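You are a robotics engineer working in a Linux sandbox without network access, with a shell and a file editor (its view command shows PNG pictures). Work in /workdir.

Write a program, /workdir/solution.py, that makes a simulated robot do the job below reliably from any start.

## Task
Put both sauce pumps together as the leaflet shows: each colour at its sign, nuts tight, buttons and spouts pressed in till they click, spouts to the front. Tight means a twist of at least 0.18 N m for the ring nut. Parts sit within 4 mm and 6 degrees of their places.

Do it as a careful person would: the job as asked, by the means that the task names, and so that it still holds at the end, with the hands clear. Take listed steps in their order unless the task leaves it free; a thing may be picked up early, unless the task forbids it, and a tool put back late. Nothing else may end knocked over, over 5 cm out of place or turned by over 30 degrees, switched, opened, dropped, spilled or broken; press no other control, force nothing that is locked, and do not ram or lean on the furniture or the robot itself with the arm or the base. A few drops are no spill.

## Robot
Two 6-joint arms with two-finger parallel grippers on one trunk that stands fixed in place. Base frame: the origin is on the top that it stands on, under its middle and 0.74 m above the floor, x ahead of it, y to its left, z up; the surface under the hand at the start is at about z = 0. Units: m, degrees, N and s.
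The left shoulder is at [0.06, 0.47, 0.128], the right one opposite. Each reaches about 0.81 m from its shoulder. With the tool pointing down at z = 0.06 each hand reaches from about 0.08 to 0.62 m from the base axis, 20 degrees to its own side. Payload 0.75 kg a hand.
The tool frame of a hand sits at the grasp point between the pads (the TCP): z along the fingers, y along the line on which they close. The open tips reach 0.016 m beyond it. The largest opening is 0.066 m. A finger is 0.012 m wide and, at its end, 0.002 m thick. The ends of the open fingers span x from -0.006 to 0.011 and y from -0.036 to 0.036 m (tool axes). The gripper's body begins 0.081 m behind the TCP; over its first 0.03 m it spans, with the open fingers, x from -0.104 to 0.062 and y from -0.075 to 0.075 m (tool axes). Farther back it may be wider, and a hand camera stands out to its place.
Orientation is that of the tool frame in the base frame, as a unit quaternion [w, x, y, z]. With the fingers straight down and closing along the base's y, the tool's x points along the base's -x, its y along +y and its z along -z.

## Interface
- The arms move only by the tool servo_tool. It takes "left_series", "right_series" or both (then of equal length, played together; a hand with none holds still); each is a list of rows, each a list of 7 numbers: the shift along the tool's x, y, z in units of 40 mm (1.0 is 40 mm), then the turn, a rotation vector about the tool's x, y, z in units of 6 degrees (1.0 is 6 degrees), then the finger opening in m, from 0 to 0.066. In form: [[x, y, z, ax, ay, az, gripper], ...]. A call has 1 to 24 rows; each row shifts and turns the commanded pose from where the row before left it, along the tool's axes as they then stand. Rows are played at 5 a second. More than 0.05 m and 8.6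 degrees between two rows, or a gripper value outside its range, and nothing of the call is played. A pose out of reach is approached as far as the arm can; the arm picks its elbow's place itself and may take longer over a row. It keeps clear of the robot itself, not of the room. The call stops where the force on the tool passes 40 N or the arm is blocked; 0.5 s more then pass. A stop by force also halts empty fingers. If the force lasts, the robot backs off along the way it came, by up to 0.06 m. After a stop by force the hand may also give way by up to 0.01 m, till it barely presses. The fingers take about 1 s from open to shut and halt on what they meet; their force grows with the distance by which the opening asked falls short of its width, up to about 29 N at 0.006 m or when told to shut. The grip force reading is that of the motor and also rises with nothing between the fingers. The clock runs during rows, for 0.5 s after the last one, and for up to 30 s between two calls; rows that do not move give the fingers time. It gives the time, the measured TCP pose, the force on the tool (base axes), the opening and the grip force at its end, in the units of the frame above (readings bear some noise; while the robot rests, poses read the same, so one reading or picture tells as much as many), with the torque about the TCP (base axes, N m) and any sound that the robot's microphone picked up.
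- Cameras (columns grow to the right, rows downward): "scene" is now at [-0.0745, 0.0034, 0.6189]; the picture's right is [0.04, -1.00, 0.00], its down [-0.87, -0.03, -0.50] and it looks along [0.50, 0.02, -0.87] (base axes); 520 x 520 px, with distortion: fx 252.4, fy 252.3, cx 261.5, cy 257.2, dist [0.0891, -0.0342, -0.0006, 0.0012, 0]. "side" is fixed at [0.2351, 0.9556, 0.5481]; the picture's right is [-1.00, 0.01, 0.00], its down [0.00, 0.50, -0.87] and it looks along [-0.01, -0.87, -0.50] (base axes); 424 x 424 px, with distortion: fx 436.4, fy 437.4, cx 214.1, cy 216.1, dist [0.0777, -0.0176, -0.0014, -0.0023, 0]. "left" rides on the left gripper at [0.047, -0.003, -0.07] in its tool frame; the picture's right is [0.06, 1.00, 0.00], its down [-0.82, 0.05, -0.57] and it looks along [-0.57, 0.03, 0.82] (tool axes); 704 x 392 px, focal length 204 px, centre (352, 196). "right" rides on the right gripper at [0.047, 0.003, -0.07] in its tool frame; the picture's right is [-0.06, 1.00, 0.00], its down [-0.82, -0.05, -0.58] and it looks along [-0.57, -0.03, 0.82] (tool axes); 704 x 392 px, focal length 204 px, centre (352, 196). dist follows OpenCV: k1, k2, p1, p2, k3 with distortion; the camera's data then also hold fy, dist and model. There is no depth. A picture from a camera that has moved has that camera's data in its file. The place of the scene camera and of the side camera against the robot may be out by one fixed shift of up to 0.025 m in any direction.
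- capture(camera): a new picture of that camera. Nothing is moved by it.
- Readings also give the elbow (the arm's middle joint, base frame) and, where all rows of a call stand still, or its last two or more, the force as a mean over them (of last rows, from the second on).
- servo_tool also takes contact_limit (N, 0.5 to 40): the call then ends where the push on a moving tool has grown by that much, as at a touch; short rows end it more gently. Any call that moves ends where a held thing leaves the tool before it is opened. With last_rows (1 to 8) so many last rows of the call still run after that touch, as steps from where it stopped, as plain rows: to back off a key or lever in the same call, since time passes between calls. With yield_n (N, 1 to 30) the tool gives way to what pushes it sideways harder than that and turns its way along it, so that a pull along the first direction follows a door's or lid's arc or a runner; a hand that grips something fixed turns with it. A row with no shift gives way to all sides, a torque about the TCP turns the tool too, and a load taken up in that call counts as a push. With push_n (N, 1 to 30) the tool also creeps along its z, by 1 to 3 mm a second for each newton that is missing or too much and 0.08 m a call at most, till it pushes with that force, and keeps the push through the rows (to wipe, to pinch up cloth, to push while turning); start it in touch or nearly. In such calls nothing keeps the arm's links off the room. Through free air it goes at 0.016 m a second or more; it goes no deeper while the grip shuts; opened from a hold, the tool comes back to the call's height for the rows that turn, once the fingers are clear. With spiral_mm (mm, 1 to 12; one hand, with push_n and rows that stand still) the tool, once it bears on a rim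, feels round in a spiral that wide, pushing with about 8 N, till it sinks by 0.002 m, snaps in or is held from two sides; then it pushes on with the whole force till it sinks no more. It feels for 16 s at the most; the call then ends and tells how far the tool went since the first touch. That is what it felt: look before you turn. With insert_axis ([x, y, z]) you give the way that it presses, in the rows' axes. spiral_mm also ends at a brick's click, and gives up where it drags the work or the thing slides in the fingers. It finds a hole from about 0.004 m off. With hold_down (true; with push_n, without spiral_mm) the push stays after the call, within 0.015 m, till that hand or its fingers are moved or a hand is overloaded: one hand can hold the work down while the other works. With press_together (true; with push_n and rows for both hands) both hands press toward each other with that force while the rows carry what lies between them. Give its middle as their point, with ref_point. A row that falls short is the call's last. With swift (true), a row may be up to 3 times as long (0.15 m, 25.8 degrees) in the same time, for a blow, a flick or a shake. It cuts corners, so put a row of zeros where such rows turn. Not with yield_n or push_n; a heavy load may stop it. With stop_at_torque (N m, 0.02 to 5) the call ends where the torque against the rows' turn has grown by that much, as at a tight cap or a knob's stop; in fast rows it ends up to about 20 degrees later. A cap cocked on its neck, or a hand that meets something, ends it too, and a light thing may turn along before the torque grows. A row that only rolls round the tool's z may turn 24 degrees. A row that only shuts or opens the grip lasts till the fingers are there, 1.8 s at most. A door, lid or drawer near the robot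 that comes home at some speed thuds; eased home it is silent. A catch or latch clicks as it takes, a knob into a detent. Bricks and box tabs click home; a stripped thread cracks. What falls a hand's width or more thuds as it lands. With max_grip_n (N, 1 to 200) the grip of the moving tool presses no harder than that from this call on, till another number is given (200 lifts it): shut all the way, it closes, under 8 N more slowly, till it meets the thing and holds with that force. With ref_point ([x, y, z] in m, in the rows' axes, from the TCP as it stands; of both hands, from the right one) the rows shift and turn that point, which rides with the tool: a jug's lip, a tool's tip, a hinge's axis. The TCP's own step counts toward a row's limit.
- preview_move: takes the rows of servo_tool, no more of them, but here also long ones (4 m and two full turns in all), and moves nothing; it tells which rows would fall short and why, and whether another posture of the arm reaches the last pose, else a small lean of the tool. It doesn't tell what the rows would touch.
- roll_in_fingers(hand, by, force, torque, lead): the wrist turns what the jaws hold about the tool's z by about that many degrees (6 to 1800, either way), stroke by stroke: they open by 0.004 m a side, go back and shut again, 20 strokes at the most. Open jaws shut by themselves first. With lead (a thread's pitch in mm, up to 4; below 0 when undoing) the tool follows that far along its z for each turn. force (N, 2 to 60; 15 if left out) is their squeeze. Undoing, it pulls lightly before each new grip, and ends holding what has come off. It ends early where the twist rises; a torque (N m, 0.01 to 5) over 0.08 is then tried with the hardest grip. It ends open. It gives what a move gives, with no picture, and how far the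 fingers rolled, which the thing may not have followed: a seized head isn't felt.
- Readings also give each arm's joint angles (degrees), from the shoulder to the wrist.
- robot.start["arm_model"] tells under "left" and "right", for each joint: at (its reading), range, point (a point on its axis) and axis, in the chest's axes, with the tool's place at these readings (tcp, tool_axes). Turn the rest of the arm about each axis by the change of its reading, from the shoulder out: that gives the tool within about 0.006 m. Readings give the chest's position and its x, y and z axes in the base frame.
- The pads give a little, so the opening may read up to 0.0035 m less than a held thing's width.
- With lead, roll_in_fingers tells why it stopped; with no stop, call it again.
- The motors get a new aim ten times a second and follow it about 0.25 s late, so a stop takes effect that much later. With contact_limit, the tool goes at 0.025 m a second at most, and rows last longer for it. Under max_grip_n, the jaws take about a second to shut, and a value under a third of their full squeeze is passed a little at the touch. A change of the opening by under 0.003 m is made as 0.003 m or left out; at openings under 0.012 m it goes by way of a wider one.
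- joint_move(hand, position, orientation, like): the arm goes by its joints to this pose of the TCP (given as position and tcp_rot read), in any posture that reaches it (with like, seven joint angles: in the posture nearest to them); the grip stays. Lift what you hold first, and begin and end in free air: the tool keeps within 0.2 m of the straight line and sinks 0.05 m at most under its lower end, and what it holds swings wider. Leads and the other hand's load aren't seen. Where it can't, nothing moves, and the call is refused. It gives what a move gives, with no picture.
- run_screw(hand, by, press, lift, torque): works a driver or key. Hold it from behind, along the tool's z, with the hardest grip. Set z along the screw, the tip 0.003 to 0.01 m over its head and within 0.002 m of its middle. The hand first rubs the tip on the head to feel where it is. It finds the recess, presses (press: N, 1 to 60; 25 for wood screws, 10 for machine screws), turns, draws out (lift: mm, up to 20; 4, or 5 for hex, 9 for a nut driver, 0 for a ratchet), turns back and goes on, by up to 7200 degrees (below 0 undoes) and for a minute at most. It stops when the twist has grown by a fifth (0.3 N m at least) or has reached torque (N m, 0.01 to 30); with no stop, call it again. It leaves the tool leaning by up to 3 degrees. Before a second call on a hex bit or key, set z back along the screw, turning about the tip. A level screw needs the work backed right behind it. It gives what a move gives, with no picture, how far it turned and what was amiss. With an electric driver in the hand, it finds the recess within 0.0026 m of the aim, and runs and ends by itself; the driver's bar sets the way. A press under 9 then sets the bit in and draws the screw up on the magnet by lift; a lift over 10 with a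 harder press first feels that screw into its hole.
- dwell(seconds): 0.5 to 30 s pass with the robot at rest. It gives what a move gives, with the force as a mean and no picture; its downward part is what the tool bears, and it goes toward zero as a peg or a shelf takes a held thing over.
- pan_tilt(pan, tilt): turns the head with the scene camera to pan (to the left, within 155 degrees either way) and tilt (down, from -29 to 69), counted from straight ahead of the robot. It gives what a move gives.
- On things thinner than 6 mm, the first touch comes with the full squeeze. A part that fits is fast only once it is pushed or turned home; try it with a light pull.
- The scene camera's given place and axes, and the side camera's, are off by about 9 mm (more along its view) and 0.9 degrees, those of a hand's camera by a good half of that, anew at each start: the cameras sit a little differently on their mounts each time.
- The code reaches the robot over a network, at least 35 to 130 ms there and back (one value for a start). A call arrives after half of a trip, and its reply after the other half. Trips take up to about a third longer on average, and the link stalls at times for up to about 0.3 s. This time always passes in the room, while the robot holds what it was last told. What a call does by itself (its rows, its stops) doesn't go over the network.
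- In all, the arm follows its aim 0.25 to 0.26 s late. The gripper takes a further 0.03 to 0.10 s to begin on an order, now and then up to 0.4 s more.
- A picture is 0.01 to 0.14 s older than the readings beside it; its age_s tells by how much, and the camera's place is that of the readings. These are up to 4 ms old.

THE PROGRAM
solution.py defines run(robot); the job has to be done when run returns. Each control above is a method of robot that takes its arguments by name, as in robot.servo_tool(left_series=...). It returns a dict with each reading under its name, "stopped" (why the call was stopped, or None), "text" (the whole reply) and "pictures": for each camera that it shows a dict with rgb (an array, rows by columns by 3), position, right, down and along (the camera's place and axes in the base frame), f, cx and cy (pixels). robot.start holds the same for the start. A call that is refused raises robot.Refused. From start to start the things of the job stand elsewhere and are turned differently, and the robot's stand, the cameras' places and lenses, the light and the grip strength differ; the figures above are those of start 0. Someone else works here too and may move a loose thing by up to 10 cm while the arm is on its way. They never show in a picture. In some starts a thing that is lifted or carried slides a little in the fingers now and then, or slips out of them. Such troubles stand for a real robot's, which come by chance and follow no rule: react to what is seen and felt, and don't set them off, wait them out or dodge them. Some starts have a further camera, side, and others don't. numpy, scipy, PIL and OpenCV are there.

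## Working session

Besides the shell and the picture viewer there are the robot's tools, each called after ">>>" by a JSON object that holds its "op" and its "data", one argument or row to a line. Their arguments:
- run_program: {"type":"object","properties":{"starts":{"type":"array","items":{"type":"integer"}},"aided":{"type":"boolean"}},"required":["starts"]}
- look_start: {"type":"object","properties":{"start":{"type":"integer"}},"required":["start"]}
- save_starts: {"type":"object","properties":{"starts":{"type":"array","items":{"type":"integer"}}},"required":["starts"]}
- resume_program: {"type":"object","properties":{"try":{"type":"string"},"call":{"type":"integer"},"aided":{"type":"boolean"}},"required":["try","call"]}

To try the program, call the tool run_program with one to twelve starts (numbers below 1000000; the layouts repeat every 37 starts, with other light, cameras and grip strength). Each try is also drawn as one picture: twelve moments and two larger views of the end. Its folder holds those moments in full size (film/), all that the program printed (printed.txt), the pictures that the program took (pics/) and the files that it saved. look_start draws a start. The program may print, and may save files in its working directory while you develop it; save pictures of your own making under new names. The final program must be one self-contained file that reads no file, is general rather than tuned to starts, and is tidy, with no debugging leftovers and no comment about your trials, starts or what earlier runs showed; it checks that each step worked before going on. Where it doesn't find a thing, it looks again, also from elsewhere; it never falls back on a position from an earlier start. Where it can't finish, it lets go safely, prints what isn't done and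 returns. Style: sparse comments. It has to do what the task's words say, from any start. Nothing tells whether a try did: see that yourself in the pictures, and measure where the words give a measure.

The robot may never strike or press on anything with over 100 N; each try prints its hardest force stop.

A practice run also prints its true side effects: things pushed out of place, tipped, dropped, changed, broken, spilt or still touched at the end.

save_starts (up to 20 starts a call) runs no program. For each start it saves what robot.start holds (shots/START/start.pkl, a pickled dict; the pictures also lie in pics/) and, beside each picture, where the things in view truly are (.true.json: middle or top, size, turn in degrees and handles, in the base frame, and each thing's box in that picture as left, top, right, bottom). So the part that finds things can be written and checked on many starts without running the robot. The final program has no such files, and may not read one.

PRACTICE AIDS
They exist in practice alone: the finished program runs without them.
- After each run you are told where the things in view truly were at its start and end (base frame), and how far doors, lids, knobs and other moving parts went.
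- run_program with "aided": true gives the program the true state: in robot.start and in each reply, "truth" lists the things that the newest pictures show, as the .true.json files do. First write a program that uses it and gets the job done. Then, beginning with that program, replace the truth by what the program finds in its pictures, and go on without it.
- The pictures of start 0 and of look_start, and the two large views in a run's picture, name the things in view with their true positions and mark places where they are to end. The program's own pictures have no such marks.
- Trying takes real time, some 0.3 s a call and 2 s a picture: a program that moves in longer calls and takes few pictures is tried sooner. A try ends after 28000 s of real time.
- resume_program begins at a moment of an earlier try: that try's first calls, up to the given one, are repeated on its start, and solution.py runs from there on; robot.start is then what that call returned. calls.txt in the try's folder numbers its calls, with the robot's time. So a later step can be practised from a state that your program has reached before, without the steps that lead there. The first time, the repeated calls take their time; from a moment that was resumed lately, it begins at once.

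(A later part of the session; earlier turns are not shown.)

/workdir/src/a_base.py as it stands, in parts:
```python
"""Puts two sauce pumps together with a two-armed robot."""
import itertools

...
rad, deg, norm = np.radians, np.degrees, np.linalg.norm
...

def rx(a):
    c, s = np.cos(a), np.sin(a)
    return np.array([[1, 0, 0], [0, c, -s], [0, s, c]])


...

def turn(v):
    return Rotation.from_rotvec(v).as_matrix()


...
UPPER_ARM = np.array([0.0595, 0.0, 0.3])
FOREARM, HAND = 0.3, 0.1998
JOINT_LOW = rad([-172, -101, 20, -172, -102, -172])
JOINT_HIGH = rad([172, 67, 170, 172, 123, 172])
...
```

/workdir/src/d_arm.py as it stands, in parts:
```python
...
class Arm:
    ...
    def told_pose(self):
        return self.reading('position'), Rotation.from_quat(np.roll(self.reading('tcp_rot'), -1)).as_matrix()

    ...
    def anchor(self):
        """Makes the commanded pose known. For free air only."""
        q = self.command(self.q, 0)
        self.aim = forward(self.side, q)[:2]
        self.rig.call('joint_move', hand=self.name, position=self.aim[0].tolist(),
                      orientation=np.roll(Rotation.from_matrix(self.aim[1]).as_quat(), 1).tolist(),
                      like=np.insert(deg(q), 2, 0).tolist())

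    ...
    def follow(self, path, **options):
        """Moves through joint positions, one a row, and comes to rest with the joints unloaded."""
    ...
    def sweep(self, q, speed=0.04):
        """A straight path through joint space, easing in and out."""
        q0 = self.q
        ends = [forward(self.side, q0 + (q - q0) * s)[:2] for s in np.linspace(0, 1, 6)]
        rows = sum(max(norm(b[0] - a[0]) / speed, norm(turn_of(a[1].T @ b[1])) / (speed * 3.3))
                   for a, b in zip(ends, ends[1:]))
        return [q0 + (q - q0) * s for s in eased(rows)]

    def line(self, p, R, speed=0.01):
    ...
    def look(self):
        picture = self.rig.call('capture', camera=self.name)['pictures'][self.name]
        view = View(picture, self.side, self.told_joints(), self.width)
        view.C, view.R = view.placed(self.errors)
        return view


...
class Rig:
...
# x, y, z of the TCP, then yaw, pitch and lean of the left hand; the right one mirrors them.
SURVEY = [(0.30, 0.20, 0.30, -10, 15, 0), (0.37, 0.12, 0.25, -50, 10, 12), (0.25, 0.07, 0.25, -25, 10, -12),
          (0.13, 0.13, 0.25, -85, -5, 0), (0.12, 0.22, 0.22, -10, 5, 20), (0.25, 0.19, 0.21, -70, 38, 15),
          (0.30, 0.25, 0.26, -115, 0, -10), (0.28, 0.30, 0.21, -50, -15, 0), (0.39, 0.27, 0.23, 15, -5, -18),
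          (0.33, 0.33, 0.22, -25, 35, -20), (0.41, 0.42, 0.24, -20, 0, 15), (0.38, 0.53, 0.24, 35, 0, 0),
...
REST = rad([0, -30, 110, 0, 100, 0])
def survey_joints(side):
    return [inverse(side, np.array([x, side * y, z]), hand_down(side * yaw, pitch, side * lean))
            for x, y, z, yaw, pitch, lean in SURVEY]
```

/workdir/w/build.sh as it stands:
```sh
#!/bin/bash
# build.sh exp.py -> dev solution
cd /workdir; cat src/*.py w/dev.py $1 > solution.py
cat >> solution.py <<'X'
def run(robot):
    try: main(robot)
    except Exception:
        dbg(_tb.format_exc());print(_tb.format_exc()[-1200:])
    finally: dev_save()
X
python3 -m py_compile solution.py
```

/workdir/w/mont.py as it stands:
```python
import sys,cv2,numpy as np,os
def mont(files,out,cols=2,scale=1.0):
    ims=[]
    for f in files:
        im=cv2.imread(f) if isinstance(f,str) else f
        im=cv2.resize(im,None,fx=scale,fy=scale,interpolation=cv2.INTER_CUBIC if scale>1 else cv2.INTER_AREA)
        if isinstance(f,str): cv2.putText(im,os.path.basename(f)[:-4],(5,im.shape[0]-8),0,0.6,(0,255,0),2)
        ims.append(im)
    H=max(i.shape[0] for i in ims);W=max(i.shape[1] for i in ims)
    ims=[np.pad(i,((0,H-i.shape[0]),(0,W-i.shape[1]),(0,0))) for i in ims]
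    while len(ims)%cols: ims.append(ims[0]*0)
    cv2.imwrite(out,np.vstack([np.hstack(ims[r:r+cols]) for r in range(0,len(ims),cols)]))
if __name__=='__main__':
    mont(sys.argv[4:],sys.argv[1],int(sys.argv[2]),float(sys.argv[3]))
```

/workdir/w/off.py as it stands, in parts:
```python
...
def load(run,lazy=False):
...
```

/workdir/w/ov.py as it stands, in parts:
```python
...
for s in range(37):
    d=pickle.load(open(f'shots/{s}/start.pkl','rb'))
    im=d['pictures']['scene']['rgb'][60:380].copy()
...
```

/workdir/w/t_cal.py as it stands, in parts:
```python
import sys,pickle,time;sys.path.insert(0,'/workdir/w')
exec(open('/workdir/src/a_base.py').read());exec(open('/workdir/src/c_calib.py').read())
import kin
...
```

View /workdir/w/a.png

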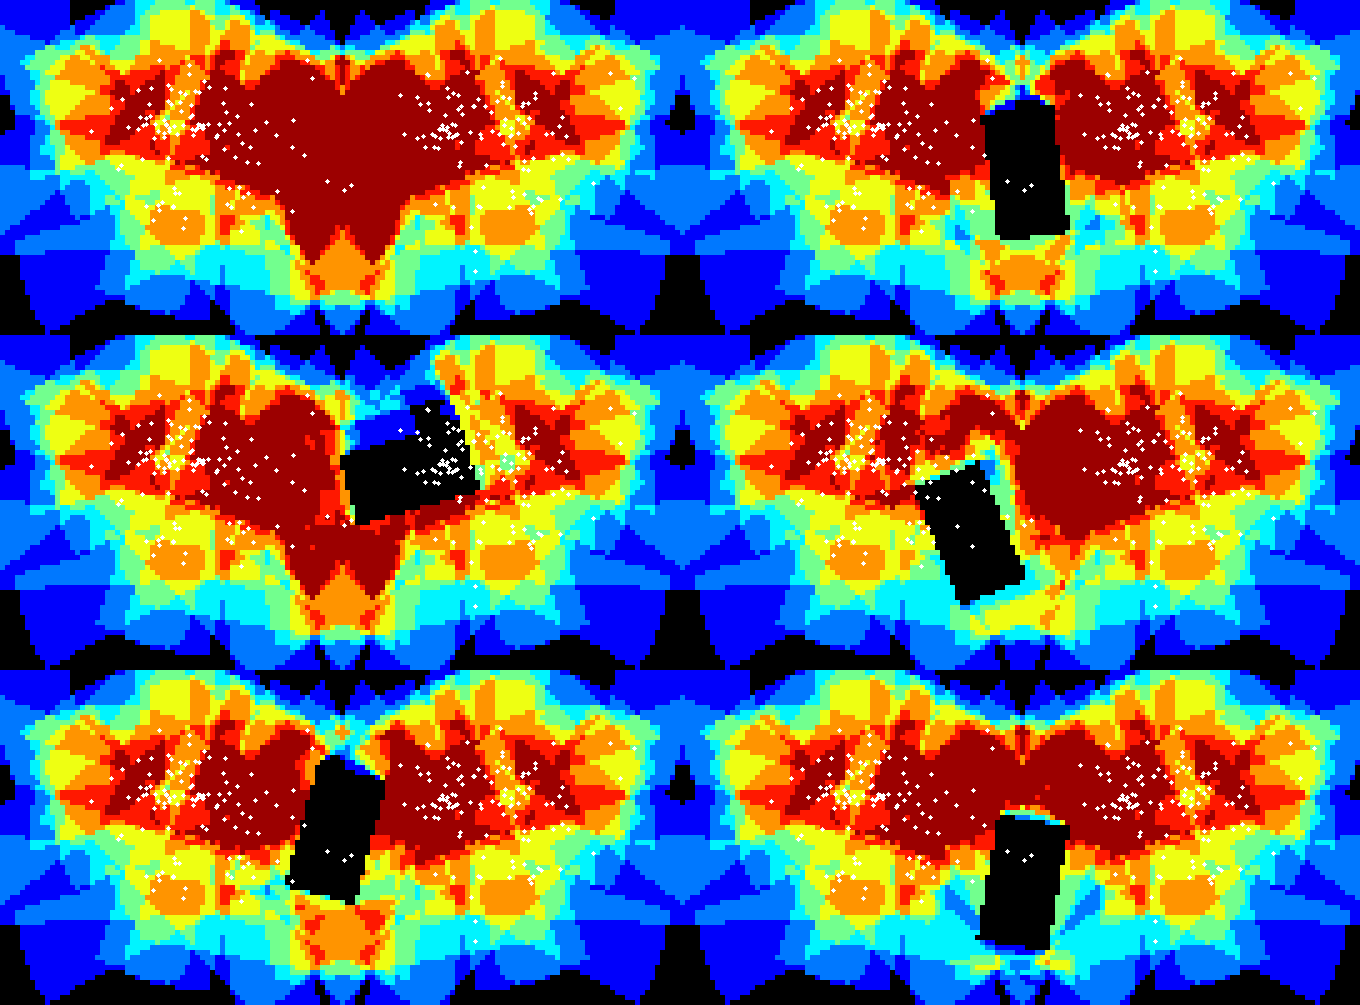

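```bash
cd /workdir; export OMP_NUM_THREADS=1; python3 - <<'E'
import re
s=open('src/a_base.py').read()
i=s.index('def rx(a)');j=s.index('def turn(v)')
s=s[:i]+'''def about(axis, angle):
    """Rotation about a coordinate axis, for one angle or many."""
    c, s = np.cos(angle), np.sin(angle)
    i, j = (axis + 1) % 3, (axis + 2) % 3
    R = np.zeros(np.shape(angle) + (3, 3))
    R[..., axis, axis], R[..., i, i], R[..., j, j], R[..., j, i], R[..., i, j] = 1, c, c, s, -s
    return R


rx, ry, rz = (functools.partial(about, axis) for axis in range(3))


'''+s[j:]
s=s.replace('import itertools','import functools\nimport itertools')
i=s.index('JOINT_LOW')
s=s[:i]+'''JOINT_LOW = rad([-110, -33, 26, -150, 12, -168])
JOINT_HIGH = rad([125, 63, 158, 150, 120, 168])


def shoulder(side):
    return np.array([0.06, 0.47 * side, 0.128])


def forward(side, q):
    """TCP, tool axes, elbow and wrist."""
    q = np.moveaxis(q, -1, 0)
    R = rz(-side * q[0]) @ ry(q[1])
    elbow = shoulder(side) + R @ UPPER_ARM
    R = R @ ry(q[2])
    wrist = elbow + FOREARM * R[..., 2]
    R = R @ rz(-side * q[3]) @ ry(q[4]) @ rz(-side * q[5])
    return wrist + HAND * R[..., 2], R, elbow, wrist


def inverse(side, p, R, slack=0.0):
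    """Joint angles with the elbow up; NaN where the pose is out of reach."""
    x, y, z = np.moveaxis(p - HAND * R[..., 2] - shoulder(side), -1, 0)
    a, b, d = norm(UPPER_ARM), FOREARM, np.sqrt(x * x + y * y + z * z)
    bend, heading = np.arctan2(UPPER_ARM[0], UPPER_ARM[2]), np.arctan2(y, x)
    q1 = np.arccos(z / d) - np.arccos(np.clip((a * a + d * d - b * b) / (2 * a * d), -1, 1)) - bend
    q2 = np.pi - np.arccos(np.clip((a * a + b * b - d * d) / (2 * a * b), -1, 1)) + bend
    M = np.swapaxes(rz(heading) @ ry(q1 + q2), -1, -2) @ R
    q = np.stack([-side * heading, q1, q2, -side * np.arctan2(M[..., 1, 2], M[..., 0, 2]),
                  np.arccos(np.clip(M[..., 2, 2], -1, 1)), -side * np.arctan2(M[..., 2, 1], -M[..., 2, 0])], -1)
    within = ((q > JOINT_LOW - slack) & (q < JOINT_HIGH + slack)).all(-1) & (np.hypot(x, y) > 0.12)
    return np.where(within[..., None], q, np.nan)


'''
open('src/a_base.py','w').write(s)
s=open('src/d_arm.py').read()
s=s.replace("""SURVEY = [(0.30, 0.20, 0.30, -10, 15, 0), (0.37, 0.12, 0.25, -50, 10, 12), (0.25, 0.07, 0.25, -25, 10, -12),
          (0.13, 0.13, 0.25, -85, -5, 0), (0.12, 0.22, 0.22, -10, 5, 20), (0.25, 0.19, 0.21, -70, 38, 15),
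""","""SURVEY = [(0.30, 0.20, 0.30, -10, 15, 0), (0.46, 0.17, 0.24, -65, 5, 12), (0.37, 0.12, 0.25, -50, 10, 12),
          (0.25, 0.07, 0.25, -25, 10, -12), (0.15, 0.15, 0.25, -85, -5, 0), (0.19, 0.24, 0.25, -150, -5, 0),
          (0.12, 0.22, 0.22, -10, 5, 20), (0.25, 0.19, 0.21, -70, 38, 15),
""")
open('src/d_arm.py','w').write(s)
E
cat > w/e_survey.py <<'E'
def main(robot):
    rig=Rig(robot)
    for a in rig.arms: a.anchor();a.follow(a.sweep(REST))
    for a in rig.arms:
        for q in survey_joints(a.side):
            a.follow(a.sweep(q));a.trim*=0;a.look()
        a.follow(a.sweep(REST))
E
python3 - <<'E'
exec(open('w/off.py').read())
for q in survey_joints(1): print(deg(q))
E
w/build.sh w/e_survey.py
```

```text
[ 54.08  -5.88  84.25 -10.37  90.72  42.96]
[ 31.81  35.5   35.63  13.65 110.81 -29.06]
[42.89 15.99 65.88 13.14 89.71 -7.26]
[ 71.49  18.21  62.57 -15.73 100.83  44.79]
[ 74.82  -1.78  88.08  -0.89  98.62 -10.27]
[ 64.29 -17.71 104.43  -5.    93.64 -86.01]
[ 72.78 -32.63 123.72   5.14  68.94  60.89]
[ 37.27 -19.35 122.59  39.32  58.33 -53.66]
[ 44.55 -12.43  98.03  -3.34  84.97 -70.43]
[ 39.62  -5.56 101.17  -2.71  99.14 -10.47]
[ 35.2   16.81  69.11  -8.26 110.92  47.6 ]
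[ 47.46 -27.12 126.39 -36.69  60.88  41.46]
[  0.22   1.58  87.13  14.18  96.28 -18.84]
[-10.62  -6.41  95.06  -0.    91.34  24.38]
[ 20.09 -20.98 103.97   4.03  86.59  95.65]
[ 48.14 -27.   116.15  -2.94 100.42  72.85]
[ -0.   -20.26 107.32  -0.   104.94  -0.  ]
```

>>> {"op": "run_program", "data": {
  "starts": [2,4,5,8,14,15,19,21,26,29,31,34]
}}

```text
start 2: the program ran to its end; ended at 123 s after 74 calls; force stops 0; side effects: none; picture: runs/009_start2/film.png
truly, at the start (base frame, m): sauce stand middle [0.234, -0.054, 0.071], turned 179.0 degrees; pump barrel middle [0.395, 0.227, 0.054], turned 138.0 degrees; valve ball middle [0.5, 0.361, 0.008], turned 80.0 degrees; pump spring middle [0.379, 0.094, 0.013], turned -180.0 degrees; red plunger middle [0.427, -0.324, 0.04], turned -88.0 degrees; pump barrel middle [0.361, -0.201, 0.054], turned 41.0 degrees; valve ball middle [0.369, -0.329, 0.016], turned 99.0 degrees; pump spring middle [0.304, -0.387, 0.033], turned 161.0 degrees; yellow plunger middle [0.347, 0.332, 0.04], turned 171.0 degrees; ring nut middle [0.273, 0.347, 0.022], turned 6.0 degrees; red pump button middle [0.291, 0.189, 0.022], turned -35.0 degrees; spout middle [0.379, 0.172, 0.044], turned -90.0 degrees; ring nut middle [0.284, -0.227, 0.022], turned -29.0 degrees; yellow pump button middle [0.276, -0.309, 0.022], turned -84.0 degrees; spout middle [0.379, -0.385, 0.044], turned -84.0 degrees; purple parts tray middle [0.331, -0.301, 0.015], turned -84.0 degrees
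truly, at the end (base frame, m): sauce stand middle [0.234, -0.054, 0.071], turned 179.0 degrees; pump barrel middle [0.395, 0.227, 0.054], turned 138.0 degrees; valve ball middle [0.5, 0.361, 0.008], turned 80.0 degrees; pump spring middle [0.379, 0.094, 0.013], turned -180.0 degrees; red plunger middle [0.427, -0.324, 0.04], turned -88.0 degrees; pump barrel middle [0.361, -0.201, 0.054], turned 41.0 degrees; valve ball middle [0.369, -0.329, 0.016], turned 99.0 degrees; pump spring middle [0.304, -0.387, 0.033], turned 161.0 degrees; yellow plunger middle [0.347, 0.332, 0.04], turned 171.0 degrees; ring nut middle [0.273, 0.347, 0.022], turned 6.0 degrees; red pump button middle [0.291, 0.189, 0.022], turned -35.0 degrees; spout middle [0.379, 0.172, 0.044], turned -90.0 degrees; ring nut middle [0.284, -0.227, 0.022], turned -29.0 degrees; yellow pump button middle [0.276, -0.309, 0.022], turned -84.0 degrees; spout middle [0.379, -0.385, 0.044], turned -84.0 degrees; purple parts tray middle [0.331, -0.301, 0.015], turned -84.0 degrees

start 4: the program ran to its end; ended at 129 s after 74 calls; force stops 0; side effects: none; picture: runs/009_start4/film.png
truly, at the start (base frame, m): sauce stand middle [0.291, 0.029, 0.071], turned 87.0 degrees; pump barrel middle [0.369, 0.393, 0.054], turned 178.0 degrees; valve ball middle [0.246, 0.201, 0.016], turned -80.0 degrees; pump spring middle [0.35, 0.294, 0.033], turned -60.0 degrees; red plunger middle [0.364, -0.44, 0.01], turned 8.0 degrees; pump barrel middle [0.426, -0.216, 0.054], turned -137.0 degrees; valve ball middle [0.253, -0.506, 0.008], turned -133.0 degrees; pump spring middle [0.343, -0.2, 0.033], turned -78.0 degrees; yellow plunger middle [0.426, 0.308, 0.04], turned 35.0 degrees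; ring nut middle [0.285, 0.385, 0.022], turned -90.0 degrees; red pump button middle [0.285, 0.308, 0.022], turned -90.0 degrees; spout middle [0.379, 0.222, 0.044], turned -90.0 degrees; ring nut middle [0.269, -0.176, 0.022], turned -87.0 degrees; yellow pump button middle [0.273, -0.252, 0.022], turned -87.0 degrees; spout middle [0.373, -0.333, 0.044], turned -87.0 degrees; purple parts tray middle [0.328, -0.247, 0.015], turned -87.0 degrees
truly, at the end (base frame, m): sauce stand middle [0.291, 0.029, 0.071], turned 87.0 degrees; pump barrel middle [0.369, 0.393, 0.054], turned 178.0 degrees; valve ball middle [0.246, 0.201, 0.016], turned -80.0 degrees; pump spring middle [0.35, 0.294, 0.033], turned -60.0 degrees; red plunger middle [0.364, -0.44, 0.01], turned 8.0 degrees; pump barrel middle [0.426, -0.216, 0.054], turned -137.0 degrees; valve ball middle [0.253, -0.506, 0.008], turned -133.0 degrees; pump spring middle [0.343, -0.2, 0.033], turned -78.0 degrees; yellow plunger middle [0.426, 0.308, 0.04], turned 35.0 degrees; ring nut middle [0.285, 0.385, 0.022], turned -90.0 degrees; red pump button middle [0.285, 0.308, 0.022], turned -90.0 degrees; spout middle [0.379, 0.222, 0.044], turned -90.0 degrees; ring nut middle [0.269, -0.176, 0.022], turned -87.0 degrees; yellow pump button middle [0.273, -0.252, 0.022], turned -87.0 degrees; spout middle [0.373, -0.333, 0.044], turned -87.0 degrees; grey parts tray middle [0.34, 0.31, 0.015], turned -90.0 degrees

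start 5: the program ran to its end; ended at 123 s after 74 calls; force stops 0; side effects: none; picture: runs/009_start5/film.png
truly, at the start (base frame, m): sauce stand middle [0.277, -0.006, 0.071], turned -172.0 degrees; pump barrel middle [0.359, 0.232, 0.054], turned -80.0 degrees; valve ball middle [0.325, 0.096, 0.008], turned -3.0 degrees; pump spring middle [0.438, 0.289, 0.033], turned -75.0 degrees; red plunger middle [0.299, -0.39, 0.04], turned 101.0 degrees; pump barrel middle [0.389, -0.211, 0.054], turned 166.0 degrees; valve ball middle [0.246, -0.286, 0.016], turned 137.0 degrees; pump spring middle [0.206, -0.338, 0.025], turned -30.0 degrees; yellow plunger middle [0.214, 0.147, 0.032], turned -6.0 degrees; ring nut middle [0.27, 0.322, 0.022], turned -78.0 degrees; red pump button middle [0.305, 0.196, 0.022], turned 4.0 degrees; spout middle [0.396, 0.182, 0.044], turned -78.0 degrees; ring nut middle [0.311, -0.229, 0.022], turned 9.0 degrees; yellow pump button middle [0.301, -0.305, 0.022], turned -84.0 degrees; spout middle [0.404, -0.381, 0.044], turned -84.0 degrees; grey parts tray middle [0.34, 0.26, 0.015], turned -78.0 degrees
truly, at the end (base frame, m): sauce stand middle [0.277, -0.006, 0.071], turned -172.0 degrees; pump barrel middle [0.359, 0.232, 0.054], turned -80.0 degrees; valve ball middle [0.325, 0.096, 0.008], turned -3.0 degrees; pump spring middle [0.438, 0.289, 0.033], turned -75.0 degrees; red plunger middle [0.299, -0.39, 0.04], turned 101.0 degrees; pump barrel middle [0.389, -0.211, 0.054], turned 166.0 degrees; valve ball middle [0.246, -0.286, 0.016], turned 137.0 degrees; pump spring middle [0.206, -0.338, 0.025], turned -30.0 degrees; yellow plunger middle [0.214, 0.147, 0.032], turned -6.0 degrees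; ring nut middle [0.27, 0.322, 0.022], turned -78.0 degrees; red pump button middle [0.305, 0.196, 0.022], turned 4.0 degrees; spout middle [0.396, 0.182, 0.044], turned -78.0 degrees; ring nut middle [0.311, -0.229, 0.022], turned 9.0 degrees; yellow pump button middle [0.301, -0.305, 0.022], turned -84.0 degrees; spout middle [0.404, -0.381, 0.044], turned -84.0 degrees; purple parts tray middle [0.356, -0.298, 0.015], turned -84.0 degrees

start 8: the program ran to its end; ended at 126 s after 74 calls; force stops 0; side effects: none; picture: runs/009_start8/film.png
truly, at the start (base frame, m): sauce stand middle [0.348, -0.134, 0.071], turned -74.0 degrees; pump barrel middle [0.369, 0.274, 0.054], turned 50.0 degrees; valve ball middle [0.249, -0.023, 0.008], turned 171.0 degrees; pump spring middle [0.349, 0.128, 0.033], turned -69.0 degrees; red plunger middle [0.342, -0.544, 0.032], turned 69.0 degrees; pump barrel middle [0.349, -0.343, 0.054], turned 176.0 degrees; valve ball middle [0.205, -0.28, 0.008], turned -140.0 degrees; pump spring middle [0.354, -0.424, 0.033], turned 119.0 degrees; yellow plunger middle [0.345, 0.218, 0.04], turned -147.0 degrees; ring nut middle [0.29, 0.256, 0.022], turned -93.0 degrees; red pump button middle [0.286, 0.179, 0.022], turned -93.0 degrees; spout middle [0.375, 0.088, 0.044], turned -93.0 degrees; ring nut middle [0.285, -0.335, 0.022], turned -90.0 degrees; yellow pump button middle [0.282, -0.4, 0.022], turned -177.0 degrees; spout middle [0.379, -0.498, 0.044], turned -90.0 degrees; grey parts tray middle [0.341, 0.178, 0.015], turned -93.0 degrees
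truly, at the end (base frame, m): sauce stand middle [0.348, -0.134, 0.071], turned -74.0 degrees; pump barrel middle [0.369, 0.274, 0.054], turned 50.0 degrees; valve ball middle [0.249, -0.023, 0.008], turned 171.0 degrees; pump spring middle [0.349, 0.128, 0.033], turned -69.0 degrees; red plunger middle [0.342, -0.544, 0.032], turned 69.0 degrees; pump barrel middle [0.349, -0.343, 0.054], turned 176.0 degrees; valve ball middle [0.205, -0.28, 0.008], turned -140.0 degrees; pump spring middle [0.354, -0.424, 0.033], turned 119.0 degrees; yellow plunger middle [0.345, 0.218, 0.04], turned -147.0 degrees; ring nut middle [0.29, 0.256, 0.022], turned -93.0 degrees; red pump button middle [0.286, 0.179, 0.022], turned -93.0 degrees; spout middle [0.375, 0.088, 0.044], turned -93.0 degrees; ring nut middle [0.285, -0.335, 0.022], turned -90.0 degrees; yellow pump button middle [0.282, -0.4, 0.022], turned -177.0 degrees; spout middle [0.379, -0.498, 0.044], turned -90.0 degrees; purple parts tray middle [0.34, -0.41, 0.015], turned -90.0 degrees

start 14: the program ran to its end; ended at 123 s after 74 calls; force stops 0; side effects: none; picture: runs/009_start14/film.png
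truly, at the start (base frame, m): sauce stand middle [0.296, -0.025, 0.071], turned 47.0 degrees; pump barrel middle [0.35, 0.246, 0.054], turned -34.0 degrees; valve ball middle [0.457, 0.272, 0.019], turned 122.0 degrees; pump spring middle [0.179, 0.374, 0.013], turned 80.0 degrees; red plunger middle [0.474, -0.408, 0.032], turned 71.0 degrees; pump barrel middle [0.401, -0.237, 0.054], turned -92.0 degrees; valve ball middle [0.381, -0.33, 0.016], turned -111.0 degrees; pump spring middle [0.346, -0.225, 0.033], turned 137.0 degrees; yellow plunger middle [0.355, 0.324, 0.04], turned -50.0 degrees; ring nut middle [0.295, 0.354, 0.022], turned -99.0 degrees; red pump button middle [0.282, 0.278, 0.022], turned -99.0 degrees; spout middle [0.361, 0.178, 0.044], turned -99.0 degrees; ring nut middle [0.275, -0.247, 0.022], turned -92.0 degrees; yellow pump button middle [0.262, -0.342, 0.022], turned -10.0 degrees; spout middle [0.365, -0.412, 0.044], turned -92.0 degrees; grey parts tray middle [0.337, 0.271, 0.015], turned -99.0 degrees
truly, at the end (base frame, m): sauce stand middle [0.296, -0.025, 0.071], turned 47.0 degrees; pump barrel middle [0.35, 0.246, 0.054], turned -34.0 degrees; valve ball middle [0.457, 0.272, 0.019], turned 122.0 degrees; pump spring middle [0.179, 0.374, 0.013], turned 80.0 degrees; red plunger middle [0.474, -0.408, 0.032], turned 71.0 degrees; pump barrel middle [0.401, -0.237, 0.054], turned -92.0 degrees; valve ball middle [0.381, -0.33, 0.016], turned -111.0 degrees; pump spring middle [0.346, -0.225, 0.033], turned 137.0 degrees; yellow plunger middle [0.355, 0.324, 0.04], turned -50.0 degrees; ring nut middle [0.295, 0.354, 0.022], turned -99.0 degrees; red pump button middle [0.282, 0.278, 0.022], turned -99.0 degrees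; spout middle [0.361, 0.178, 0.044], turned -99.0 degrees; ring nut middle [0.275, -0.247, 0.022], turned -92.0 degrees; yellow pump button middle [0.262, -0.342, 0.022], turned -10.0 degrees; spout middle [0.365, -0.412, 0.044], turned -92.0 degrees; purple parts tray middle [0.328, -0.323, 0.015], turned -92.0 degrees

start 15: the program ran to its end; ended at 122 s after 74 calls; force stops 0; side effects: none; picture: runs/009_start15/film.png
truly, at the start (base frame, m): sauce stand middle [0.274, 0.003, 0.071], turned 178.0 degrees; pump barrel middle [0.418, 0.343, 0.054], turned 61.0 degrees; valve ball middle [0.244, 0.221, 0.016], turned 136.0 degrees; pump spring middle [0.346, 0.351, 0.033], turned -164.0 degrees; red plunger middle [0.351, -0.167, 0.04], turned -138.0 degrees; pump barrel middle [0.411, -0.16, 0.054], turned -80.0 degrees; valve ball middle [0.118, -0.27, 0.008], turned 54.0 degrees; pump spring middle [0.434, -0.226, 0.033], turned -179.0 degrees; yellow plunger middle [0.151, 0.288, 0.01], turned 58.0 degrees; ring nut middle [0.282, 0.389, 0.022], turned -89.0 degrees; red pump button middle [0.263, 0.287, 0.022], turned -7.0 degrees; spout middle [0.379, 0.228, 0.043], turned -89.0 degrees; ring nut middle [0.29, -0.194, 0.022], turned -80.0 degrees; yellow pump button middle [0.286, -0.282, 0.022], turned -54.0 degrees; spout middle [0.41, -0.339, 0.044], turned -80.0 degrees; grey parts tray middle [0.339, 0.315, 0.015], turned -89.0 degrees
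truly, at the end (base frame, m): sauce stand middle [0.274, 0.003, 0.071], turned 178.0 degrees; pump barrel middle [0.418, 0.343, 0.054], turned 61.0 degrees; valve ball middle [0.244, 0.221, 0.016], turned 136.0 degrees; pump spring middle [0.346, 0.351, 0.033], turned -164.0 degrees; red plunger middle [0.351, -0.167, 0.04], turned -138.0 degrees; pump barrel middle [0.411, -0.16, 0.054], turned -80.0 degrees; valve ball middle [0.118, -0.27, 0.008], turned 54.0 degrees; pump spring middle [0.434, -0.226, 0.033], turned -179.0 degrees; yellow plunger middle [0.151, 0.288, 0.01], turned 58.0 degrees; ring nut middle [0.282, 0.389, 0.022], turned -89.0 degrees; red pump button middle [0.263, 0.287, 0.022], turned -7.0 degrees; spout middle [0.379, 0.228, 0.043], turned -89.0 degrees; ring nut middle [0.29, -0.194, 0.022], turned -80.0 degrees; yellow pump button middle [0.286, -0.282, 0.022], turned -54.0 degrees; spout middle [0.41, -0.339, 0.044], turned -80.0 degrees; grey parts tray middle [0.339, 0.315, 0.015], turned -89.0 degrees

start 19: the program ran to its end; ended at 114 s after 74 calls; force stops 0; side effects: none; picture: runs/009_start19/film.png
truly, at the start (base frame, m): sauce stand middle [0.228, 0.105, 0.071], turned 22.0 degrees; pump barrel middle [0.358, 0.498, 0.046], turned -144.0 degrees; valve ball middle [0.233, 0.321, 0.016], turned 71.0 degrees; pump spring middle [0.443, 0.377, 0.033], turned 163.0 degrees; red plunger middle [0.534, -0.343, 0.01], turned -109.0 degrees; pump barrel middle [0.352, -0.128, 0.054], turned 166.0 degrees; valve ball middle [0.237, -0.345, 0.008], turned 115.0 degrees; pump spring middle [0.346, -0.216, 0.033], turned 97.0 degrees; yellow plunger middle [0.297, 0.27, 0.04], turned -56.0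 degrees; ring nut middle [0.285, 0.435, 0.022], turned -90.0 degrees; red pump button middle [0.285, 0.358, 0.022], turned -90.0 degrees; spout middle [0.379, 0.272, 0.044], turned -90.0 degrees; ring nut middle [0.283, -0.125, 0.022], turned -91.0 degrees; yellow pump button middle [0.281, -0.202, 0.022], turned -91.0 degrees; spout middle [0.374, -0.289, 0.044], turned -91.0 degrees; grey parts tray middle [0.34, 0.36, 0.015], turned -90.0 degrees
truly, at the end (base frame, m): sauce stand middle [0.228, 0.105, 0.071], turned 22.0 degrees; pump barrel middle [0.358, 0.498, 0.046], turned -144.0 degrees; valve ball middle [0.233, 0.321, 0.016], turned 71.0 degrees; pump spring middle [0.443, 0.377, 0.033], turned 163.0 degrees; red plunger middle [0.534, -0.343, 0.01], turned -109.0 degrees; pump barrel middle [0.352, -0.128, 0.054], turned 166.0 degrees; valve ball middle [0.237, -0.345, 0.008], turned 115.0 degrees; pump spring middle [0.346, -0.216, 0.033], turned 97.0 degrees; yellow plunger middle [0.297, 0.27, 0.04], turned -56.0 degrees; ring nut middle [0.285, 0.435, 0.022], turned -90.0 degrees; red pump button middle [0.285, 0.358, 0.022], turned -90.0 degrees; spout middle [0.379, 0.272, 0.044], turned -90.0 degrees; ring nut middle [0.283, -0.125, 0.022], turned -91.0 degrees; yellow pump button middle [0.281, -0.202, 0.022], turned -91.0 degrees; spout middle [0.374, -0.289, 0.044], turned -91.0 degrees; grey parts tray middle [0.34, 0.36, 0.015], turned -90.0 degrees

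start 21: the program ran to its end; ended at 123 s after 74 calls; force stops 0; side effects: none; picture: runs/009_start21/film.png
truly, at the start (base frame, m): sauce stand middle [0.341, -0.088, 0.071], turned -89.0 degrees; pump barrel middle [0.352, 0.204, 0.054], turned -178.0 degrees; valve ball middle [0.239, -0.008, 0.008], turned 144.0 degrees; pump spring middle [0.303, 0.344, 0.025], turned 27.0 degrees; red plunger middle [0.426, -0.368, 0.04], turned -108.0 degrees; pump barrel middle [0.418, -0.315, 0.054], turned -98.0 degrees; valve ball middle [0.327, -0.351, 0.016], turned -153.0 degrees; pump spring middle [0.373, -0.368, 0.033], turned 126.0 degrees; yellow plunger middle [0.368, 0.344, 0.032], turned 68.0 degrees; ring nut middle [0.292, 0.276, 0.022], turned -88.0 degrees; red pump button middle [0.272, 0.186, 0.022], turned 35.0 degrees; spout middle [0.393, 0.117, 0.044], turned -88.0 degrees; ring nut middle [0.28, -0.295, 0.022], turned 77.0 degrees; yellow pump button middle [0.262, -0.389, 0.022], turned -30.0 degrees; spout middle [0.362, -0.484, 0.044], turned -98.0 degrees; grey parts tray middle [0.35, 0.204, 0.015], turned -88.0 degrees
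truly, at the end (base frame, m): sauce stand middle [0.341, -0.088, 0.071], turned -89.0 degrees; pump barrel middle [0.352, 0.204, 0.054], turned -178.0 degrees; valve ball middle [0.239, -0.008, 0.008], turned 144.0 degrees; pump spring middle [0.303, 0.344, 0.025], turned 27.0 degrees; red plunger middle [0.426, -0.368, 0.04], turned -108.0 degrees; pump barrel middle [0.418, -0.315, 0.054], turned -98.0 degrees; valve ball middle [0.327, -0.351, 0.016], turned -153.0 degrees; pump spring middle [0.373, -0.368, 0.033], turned 126.0 degrees; yellow plunger middle [0.368, 0.344, 0.032], turned 68.0 degrees; ring nut middle [0.292, 0.276, 0.022], turned -88.0 degrees; red pump button middle [0.272, 0.186, 0.022], turned 35.0 degrees; spout middle [0.393, 0.117, 0.044], turned -88.0 degrees; ring nut middle [0.28, -0.295, 0.022], turned 77.0 degrees; yellow pump button middle [0.262, -0.389, 0.022], turned -30.0 degrees; spout middle [0.362, -0.484, 0.044], turned -98.0 degrees; purple parts tray middle [0.336, -0.392, 0.015], turned -98.0 degrees

start 26: the program ran to its end; ended at 127 s after 74 calls; force stops 0; side effects: none; picture: runs/009_start26/film.png
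truly, at the start (base frame, m): sauce stand middle [0.265, -0.036, 0.071], turned 32.0 degrees; pump barrel middle [0.379, 0.352, 0.054], turned 0.0 degrees; valve ball middle [0.208, 0.333, 0.008], turned 91.0 degrees; pump spring middle [0.372, 0.242, 0.033], turned -140.0 degrees; red plunger middle [0.207, -0.431, 0.032], turned 169.0 degrees; pump barrel middle [0.426, -0.327, 0.054], turned -84.0 degrees; valve ball middle [0.232, -0.368, 0.019], turned 131.0 degrees; pump spring middle [0.207, -0.386, 0.025], turned 172.0 degrees; yellow plunger middle [0.156, 0.243, 0.01], turned 111.0 degrees; ring nut middle [0.291, 0.345, 0.022], turned -92.0 degrees; red pump button middle [0.289, 0.268, 0.022], turned -92.0 degrees; spout middle [0.381, 0.18, 0.044], turned -92.0 degrees; ring nut middle [0.293, -0.256, 0.022], turned -90.0 degrees; yellow pump button middle [0.293, -0.333, 0.022], turned -90.0 degrees; spout middle [0.387, -0.419, 0.044], turned -90.0 degrees; grey parts tray middle [0.344, 0.269, 0.015], turned -92.0 degrees
truly, at the end (base frame, m): sauce stand middle [0.265, -0.036, 0.071], turned 32.0 degrees; pump barrel middle [0.379, 0.352, 0.054], turned 0.0 degrees; valve ball middle [0.208, 0.333, 0.008], turned 91.0 degrees; pump spring middle [0.372, 0.242, 0.033], turned -140.0 degrees; red plunger middle [0.207, -0.431, 0.032], turned 169.0 degrees; pump barrel middle [0.426, -0.327, 0.054], turned -84.0 degrees; valve ball middle [0.232, -0.368, 0.019], turned 131.0 degrees; pump spring middle [0.207, -0.386, 0.025], turned 172.0 degrees; yellow plunger middle [0.156, 0.243, 0.01], turned 111.0 degrees; ring nut middle [0.291, 0.345, 0.022], turned -92.0 degrees; red pump button middle [0.289, 0.268, 0.022], turned -92.0 degrees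; spout middle [0.381, 0.18, 0.044], turned -92.0 degrees; ring nut middle [0.293, -0.256, 0.022], turned -90.0 degrees; yellow pump button middle [0.293, -0.333, 0.022], turned -90.0 degrees; spout middle [0.387, -0.419, 0.044], turned -90.0 degrees; purple parts tray middle [0.348, -0.331, 0.015], turned -90.0 degrees

start 29: the program ran to its end; ended at 127 s after 74 calls; force stops 0; side effects: none; picture: runs/009_start29/film.png
truly, at the start (base frame, m): sauce stand middle [0.231, 0.035, 0.071], turned 8.0 degrees; pump barrel middle [0.387, 0.379, 0.054], turned -134.0 degrees; valve ball middle [0.37, 0.28, 0.016], turned -46.0 degrees; pump spring middle [0.445, 0.262, 0.033], turned 32.0 degrees; red plunger middle [0.206, -0.152, 0.032], turned 87.0 degrees; pump barrel middle [0.369, -0.205, 0.054], turned 5.0 degrees; valve ball middle [0.434, -0.39, 0.008], turned -143.0 degrees; pump spring middle [0.444, -0.215, 0.033], turned 70.0 degrees; yellow plunger middle [0.243, 0.382, 0.041], turned 84.0 degrees; ring nut middle [0.299, 0.342, 0.022], turned 90.0 degrees; red pump button middle [0.292, 0.282, 0.022], turned -90.0 degrees; spout middle [0.387, 0.197, 0.044], turned -90.0 degrees; ring nut middle [0.298, -0.191, 0.022], turned -86.0 degrees; yellow pump button middle [0.304, -0.268, 0.022], turned -86.0 degrees; spout middle [0.405, -0.347, 0.044], turned -86.0 degrees; grey parts tray middle [0.347, 0.285, 0.015], turned -90.0 degrees
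truly, at the end (base frame, m): sauce stand middle [0.231, 0.035, 0.071], turned 8.0 degrees; pump barrel middle [0.387, 0.379, 0.054], turned -134.0 degrees; pump spring middle [0.445, 0.262, 0.033], turned 32.0 degrees; red plunger middle [0.206, -0.152, 0.032], turned 87.0 degrees; pump barrel middle [0.369, -0.205, 0.054], turned 5.0 degrees; valve ball middle [0.434, -0.39, 0.008], turned -143.0 degrees; pump spring middle [0.444, -0.215, 0.033], turned 70.0 degrees; yellow plunger middle [0.243, 0.382, 0.041], turned 84.0 degrees; ring nut middle [0.299, 0.342, 0.022], turned 90.0 degrees; red pump button middle [0.292, 0.282, 0.022], turned -90.0 degrees; spout middle [0.387, 0.197, 0.044], turned -90.0 degrees; ring nut middle [0.298, -0.191, 0.022], turned -86.0 degrees; yellow pump button middle [0.304, -0.268, 0.022], turned -86.0 degrees; spout middle [0.405, -0.347, 0.044], turned -86.0 degrees; grey parts tray middle [0.347, 0.285, 0.015], turned -90.0 degrees; purple parts tray middle [0.359, -0.262, 0.015], turned -86.0 degrees

start 31: the program ran to its end; ended at 119 s after 74 calls; force stops 0; side effects: none; picture: runs/009_start31/film.png
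truly, at the start (base frame, m): sauce stand middle [0.233, -0.14, 0.071], turned -165.0 degrees; pump barrel middle [0.385, 0.3, 0.046], turned 66.0 degrees; valve ball middle [0.205, 0.174, 0.008], turned -149.0 degrees; pump spring middle [0.257, 0.026, 0.025], turned -14.0 degrees; red plunger middle [0.522, -0.524, 0.01], turned -106.0 degrees; pump barrel middle [0.354, -0.357, 0.054], turned 1.0 degrees; valve ball middle [0.221, -0.441, 0.016], turned 112.0 degrees; pump spring middle [0.347, -0.453, 0.033], turned -176.0 degrees; yellow plunger middle [0.353, 0.143, 0.04], turned 161.0 degrees; ring nut middle [0.285, 0.235, 0.022], turned -90.0 degrees; red pump button middle [0.285, 0.158, 0.022], turned -90.0 degrees; spout middle [0.379, 0.072, 0.044], turned -90.0 degrees; ring nut middle [0.268, -0.375, 0.022], turned -89.0 degrees; yellow pump button middle [0.27, -0.452, 0.022], turned -88.0 degrees; spout middle [0.366, -0.535, 0.044], turned -88.0 degrees; purple parts tray middle [0.325, -0.448, 0.015], turned -89.0 degrees
truly, at the end (base frame, m): sauce stand middle [0.233, -0.14, 0.071], turned -165.0 degrees; pump barrel middle [0.385, 0.3, 0.046], turned 66.0 degrees; valve ball middle [0.205, 0.174, 0.008], turned -149.0 degrees; pump spring middle [0.257, 0.026, 0.025], turned -14.0 degrees; red plunger middle [0.522, -0.524, 0.01], turned -106.0 degrees; pump barrel middle [0.354, -0.357, 0.054], turned 1.0 degrees; valve ball middle [0.221, -0.441, 0.016], turned 112.0 degrees; pump spring middle [0.347, -0.453, 0.033], turned -176.0 degrees; yellow plunger middle [0.353, 0.143, 0.04], turned 161.0 degrees; ring nut middle [0.285, 0.235, 0.022], turned -90.0 degrees; red pump button middle [0.285, 0.158, 0.022], turned -90.0 degrees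; spout middle [0.379, 0.072, 0.044], turned -90.0 degrees; ring nut middle [0.268, -0.375, 0.022], turned -89.0 degrees; yellow pump button middle [0.27, -0.452, 0.022], turned -88.0 degrees; spout middle [0.366, -0.535, 0.044], turned -88.0 degrees; purple parts tray middle [0.325, -0.448, 0.015], turned -89.0 degrees

start 34: the program ran to its end; ended at 123 s after 74 calls; force stops 0; side effects: none; picture: runs/009_start34/film.png
truly, at the start (base frame, m): sauce stand middle [0.297, 0.013, 0.071], turned -15.0 degrees; pump barrel middle [0.435, 0.282, 0.054], turned 59.0 degrees; valve ball middle [0.212, 0.226, 0.019], turned 122.0 degrees; pump spring middle [0.352, 0.326, 0.033], turned -106.0 degrees; red plunger middle [0.43, -0.295, 0.04], turned -22.0 degrees; pump barrel middle [0.28, -0.366, 0.054], turned 173.0 degrees; valve ball middle [0.206, -0.226, 0.008], turned -174.0 degrees; pump spring middle [0.348, -0.19, 0.033], turned -159.0 degrees; yellow plunger middle [0.327, 0.264, 0.04], turned -102.0 degrees; ring nut middle [0.294, 0.373, 0.022], turned -97.0 degrees; red pump button middle [0.284, 0.297, 0.022], turned -97.0 degrees; spout middle [0.367, 0.199, 0.044], turned -97.0 degrees; ring nut middle [0.283, -0.207, 0.022], turned -94.0 degrees; yellow pump button middle [0.277, -0.284, 0.022], turned -94.0 degrees; spout middle [0.366, -0.376, 0.044], turned -94.0 degrees; purple parts tray middle [0.332, -0.286, 0.015], turned -94.0 degrees
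truly, at the end (base frame, m): sauce stand middle [0.297, 0.013, 0.071], turned -15.0 degrees; pump barrel middle [0.435, 0.282, 0.054], turned 59.0 degrees; valve ball middle [0.212, 0.226, 0.019], turned 122.0 degrees; pump spring middle [0.352, 0.326, 0.033], turned -106.0 degrees; red plunger middle [0.43, -0.295, 0.04], turned -22.0 degrees; pump barrel middle [0.28, -0.366, 0.054], turned 173.0 degrees; valve ball middle [0.206, -0.226, 0.008], turned -174.0 degrees; pump spring middle [0.348, -0.19, 0.033], turned -159.0 degrees; yellow plunger middle [0.327, 0.264, 0.04], turned -102.0 degrees; ring nut middle [0.294, 0.373, 0.022], turned -97.0 degrees; red pump button middle [0.284, 0.297, 0.022], turned -97.0 degrees; spout middle [0.367, 0.199, 0.044], turned -97.0 degrees; ring nut middle [0.283, -0.207, 0.022], turned -94.0 degrees; yellow pump button middle [0.277, -0.284, 0.022], turned -94.0 degrees; spout middle [0.366, -0.376, 0.044], turned -94.0 degrees; grey parts tray middle [0.339, 0.292, 0.015], turned -97.0 degrees
```

```bash
cd /workdir; export OMP_NUM_THREADS=1; cat runs/009_start*/dbg.txt | grep -v EXTRA | head; head -30 runs/009_start2/calls.txt | cut -c1-150 | tail -14
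```

```text
[52]   STOP servo_tool stopped in row 9 (right hand): the arm was blocked (upper arm on something outside); the commanded pose is now the measured one
[62]   STOP servo_tool stopped in row 11 (right hand): the arm was blocked (upper arm on something outside); the commanded pose is now the measured one
[70]   STOP servo_tool stopped in row 10 (right hand): the arm was blocked (upper arm on something outside); the commanded pose is now the measured one
17 32.3 s servo_tool
18 32.3 s capture
19 35.7 s servo_tool
20 35.8 s capture
21 38.9 s servo_tool
22 39.0 s capture
23 42.4 s servo_tool
24 42.4 s capture
25 45.8 s servo_tool
26 45.9 s capture
27 49.0 s servo_tool
28 49.1 s capture
29 52.3 s servo_tool
30 52.4 s capture
```

```bash
cd /workdir; export OMP_NUM_THREADS=1; grep -l STOP runs/009_*/dbg.txt; cat > w/t1.py <<'E'
exec(open('w/off.py').read())
for run in sorted(glob.glob('runs/009_*')):
    D,V=load(run,lazy=True)
    for i,(t,k,r) in enumerate(D['calls']):
        if r.get('stopped'): print(run,i,r['right_joint angles'],r['right_elbow'],r['right_contact_force'])
mont([f'shots/{s}/pics/000_scene.png' for s in (0,2,4,5,8,14,15,19,21,26,29,31,34,28,1,3)],'w/a.png',4,.66)
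E
python3 w/t1.py
```

```text
runs/009_start19/dbg.txt
runs/009_start19 51 [66.5, -21.8, 0.0, 111.4, -1.0, 85.2, -36.9] [0.038, -0.522, 0.429] [-1.5, -1.0, -7.1]
runs/009_start19 61 [46.8, -25.5, 0.0, 124.3, -35.1, 62.6, 41.8] [0.008, -0.5248, 0.424] [-2.6, -5.3, -8.2]
runs/009_start19 69 [43.3, -26.8, 0.0, 113.4, -1.9, 98.7, 76.3] [-0.0001, -0.5259, 0.423] [-1.8, -2.1, -3.0]
```

View /workdir/w/a.png

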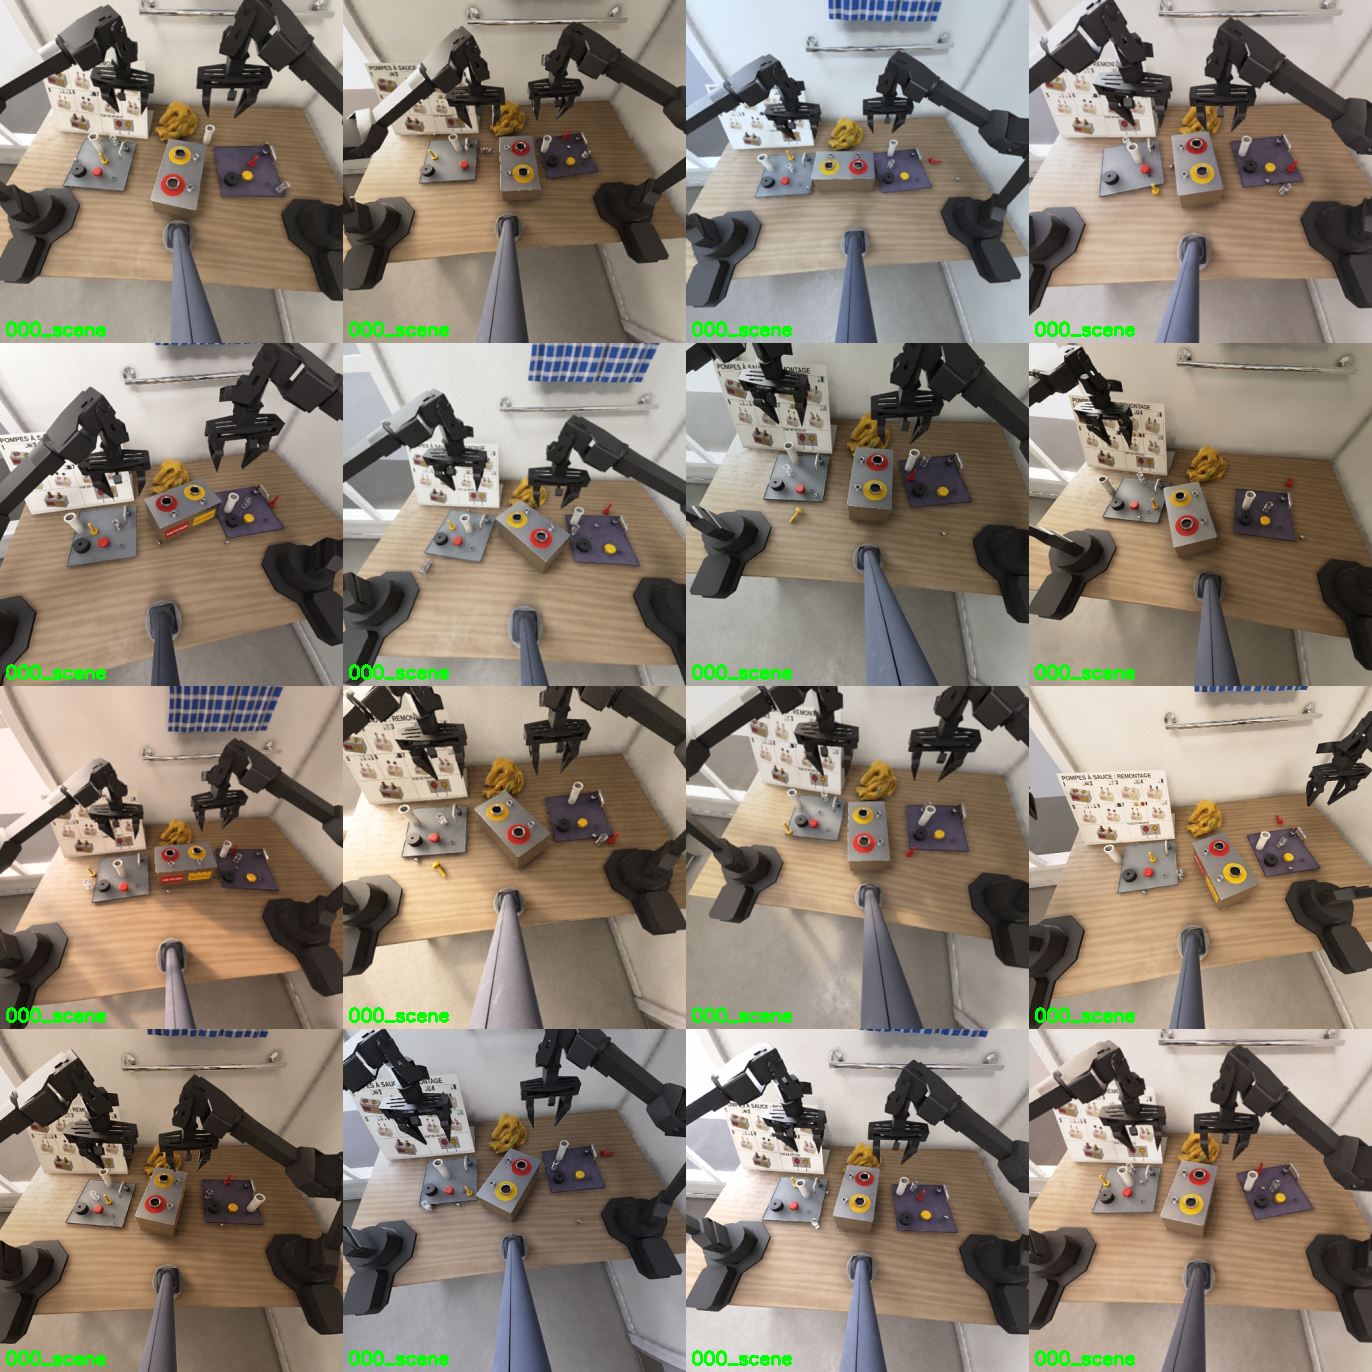

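```bash
cd /workdir; export OMP_NUM_THREADS=1; cat > w/t1.py <<'E'
exec(open('w/off.py').read())
ims=[]
for s in range(37):
    p=pickle.load(open(f'shots/{s}/start.pkl','rb'))['pictures']['scene']
    if s==0: print({k:v for k,v in p.items() if k!='rgb'})
    X,Y=np.meshgrid(np.arange(.85,-.3,-.007),np.arange(.8,-.9,-.007),indexing='ij');P=np.dstack([X,Y,0*X])
    Q=(P-p['position'])@np.array([p['right'],p['down'],p['along']]).T
    u=cv2.projectPoints(Q.reshape(-1,3),np.zeros(3),np.zeros(3),np.array([[p['f'],0,p['cx']],[0,p['fy'],p['cy']],[0,0,1]]),np.array(p['dist'],float))[0].reshape(X.shape+(2,)).astype(np.float32)
    im=cv2.remap(np.ascontiguousarray(p['rgb'][:,:,::-1]),u[...,0],u[...,1],cv2.INTER_LINEAR)
    for y in(-.47,.47): cv2.circle(im,(int((.8-y)/.007),int((.85-.06)/.007)),2,(0,255,0),-1)
    cv2.line(im,(int(1.4/.007),0),(int(1.4/.007),300),(0,255,0));cv2.line(im,(0,int(.25/.007)),(300,int(.25/.007)),(0,255,0))
    cv2.putText(im,str(s),(3,160),0,.6,(0,255,0),2);ims.append(im)
mont(ims,'w/a.png',6,1)
E
python3 w/t1.py
```

```text
{'position': array([-0.07,  0.  ,  0.62]), 'right': array([ 0.04, -1.  ,  0.  ]), 'down': array([-0.87, -0.03, -0.5 ]), 'along': array([ 0.5 ,  0.02, -0.87]), 'f': 252.4, 'cx': 261.5, 'cy': 257.2, 'fy': 252.3, 'dist': array([ 0.09, -0.03, -0.  ,  0.  ,  0.  ]), 'model': 'radial', 'age_s': 0.042}
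```

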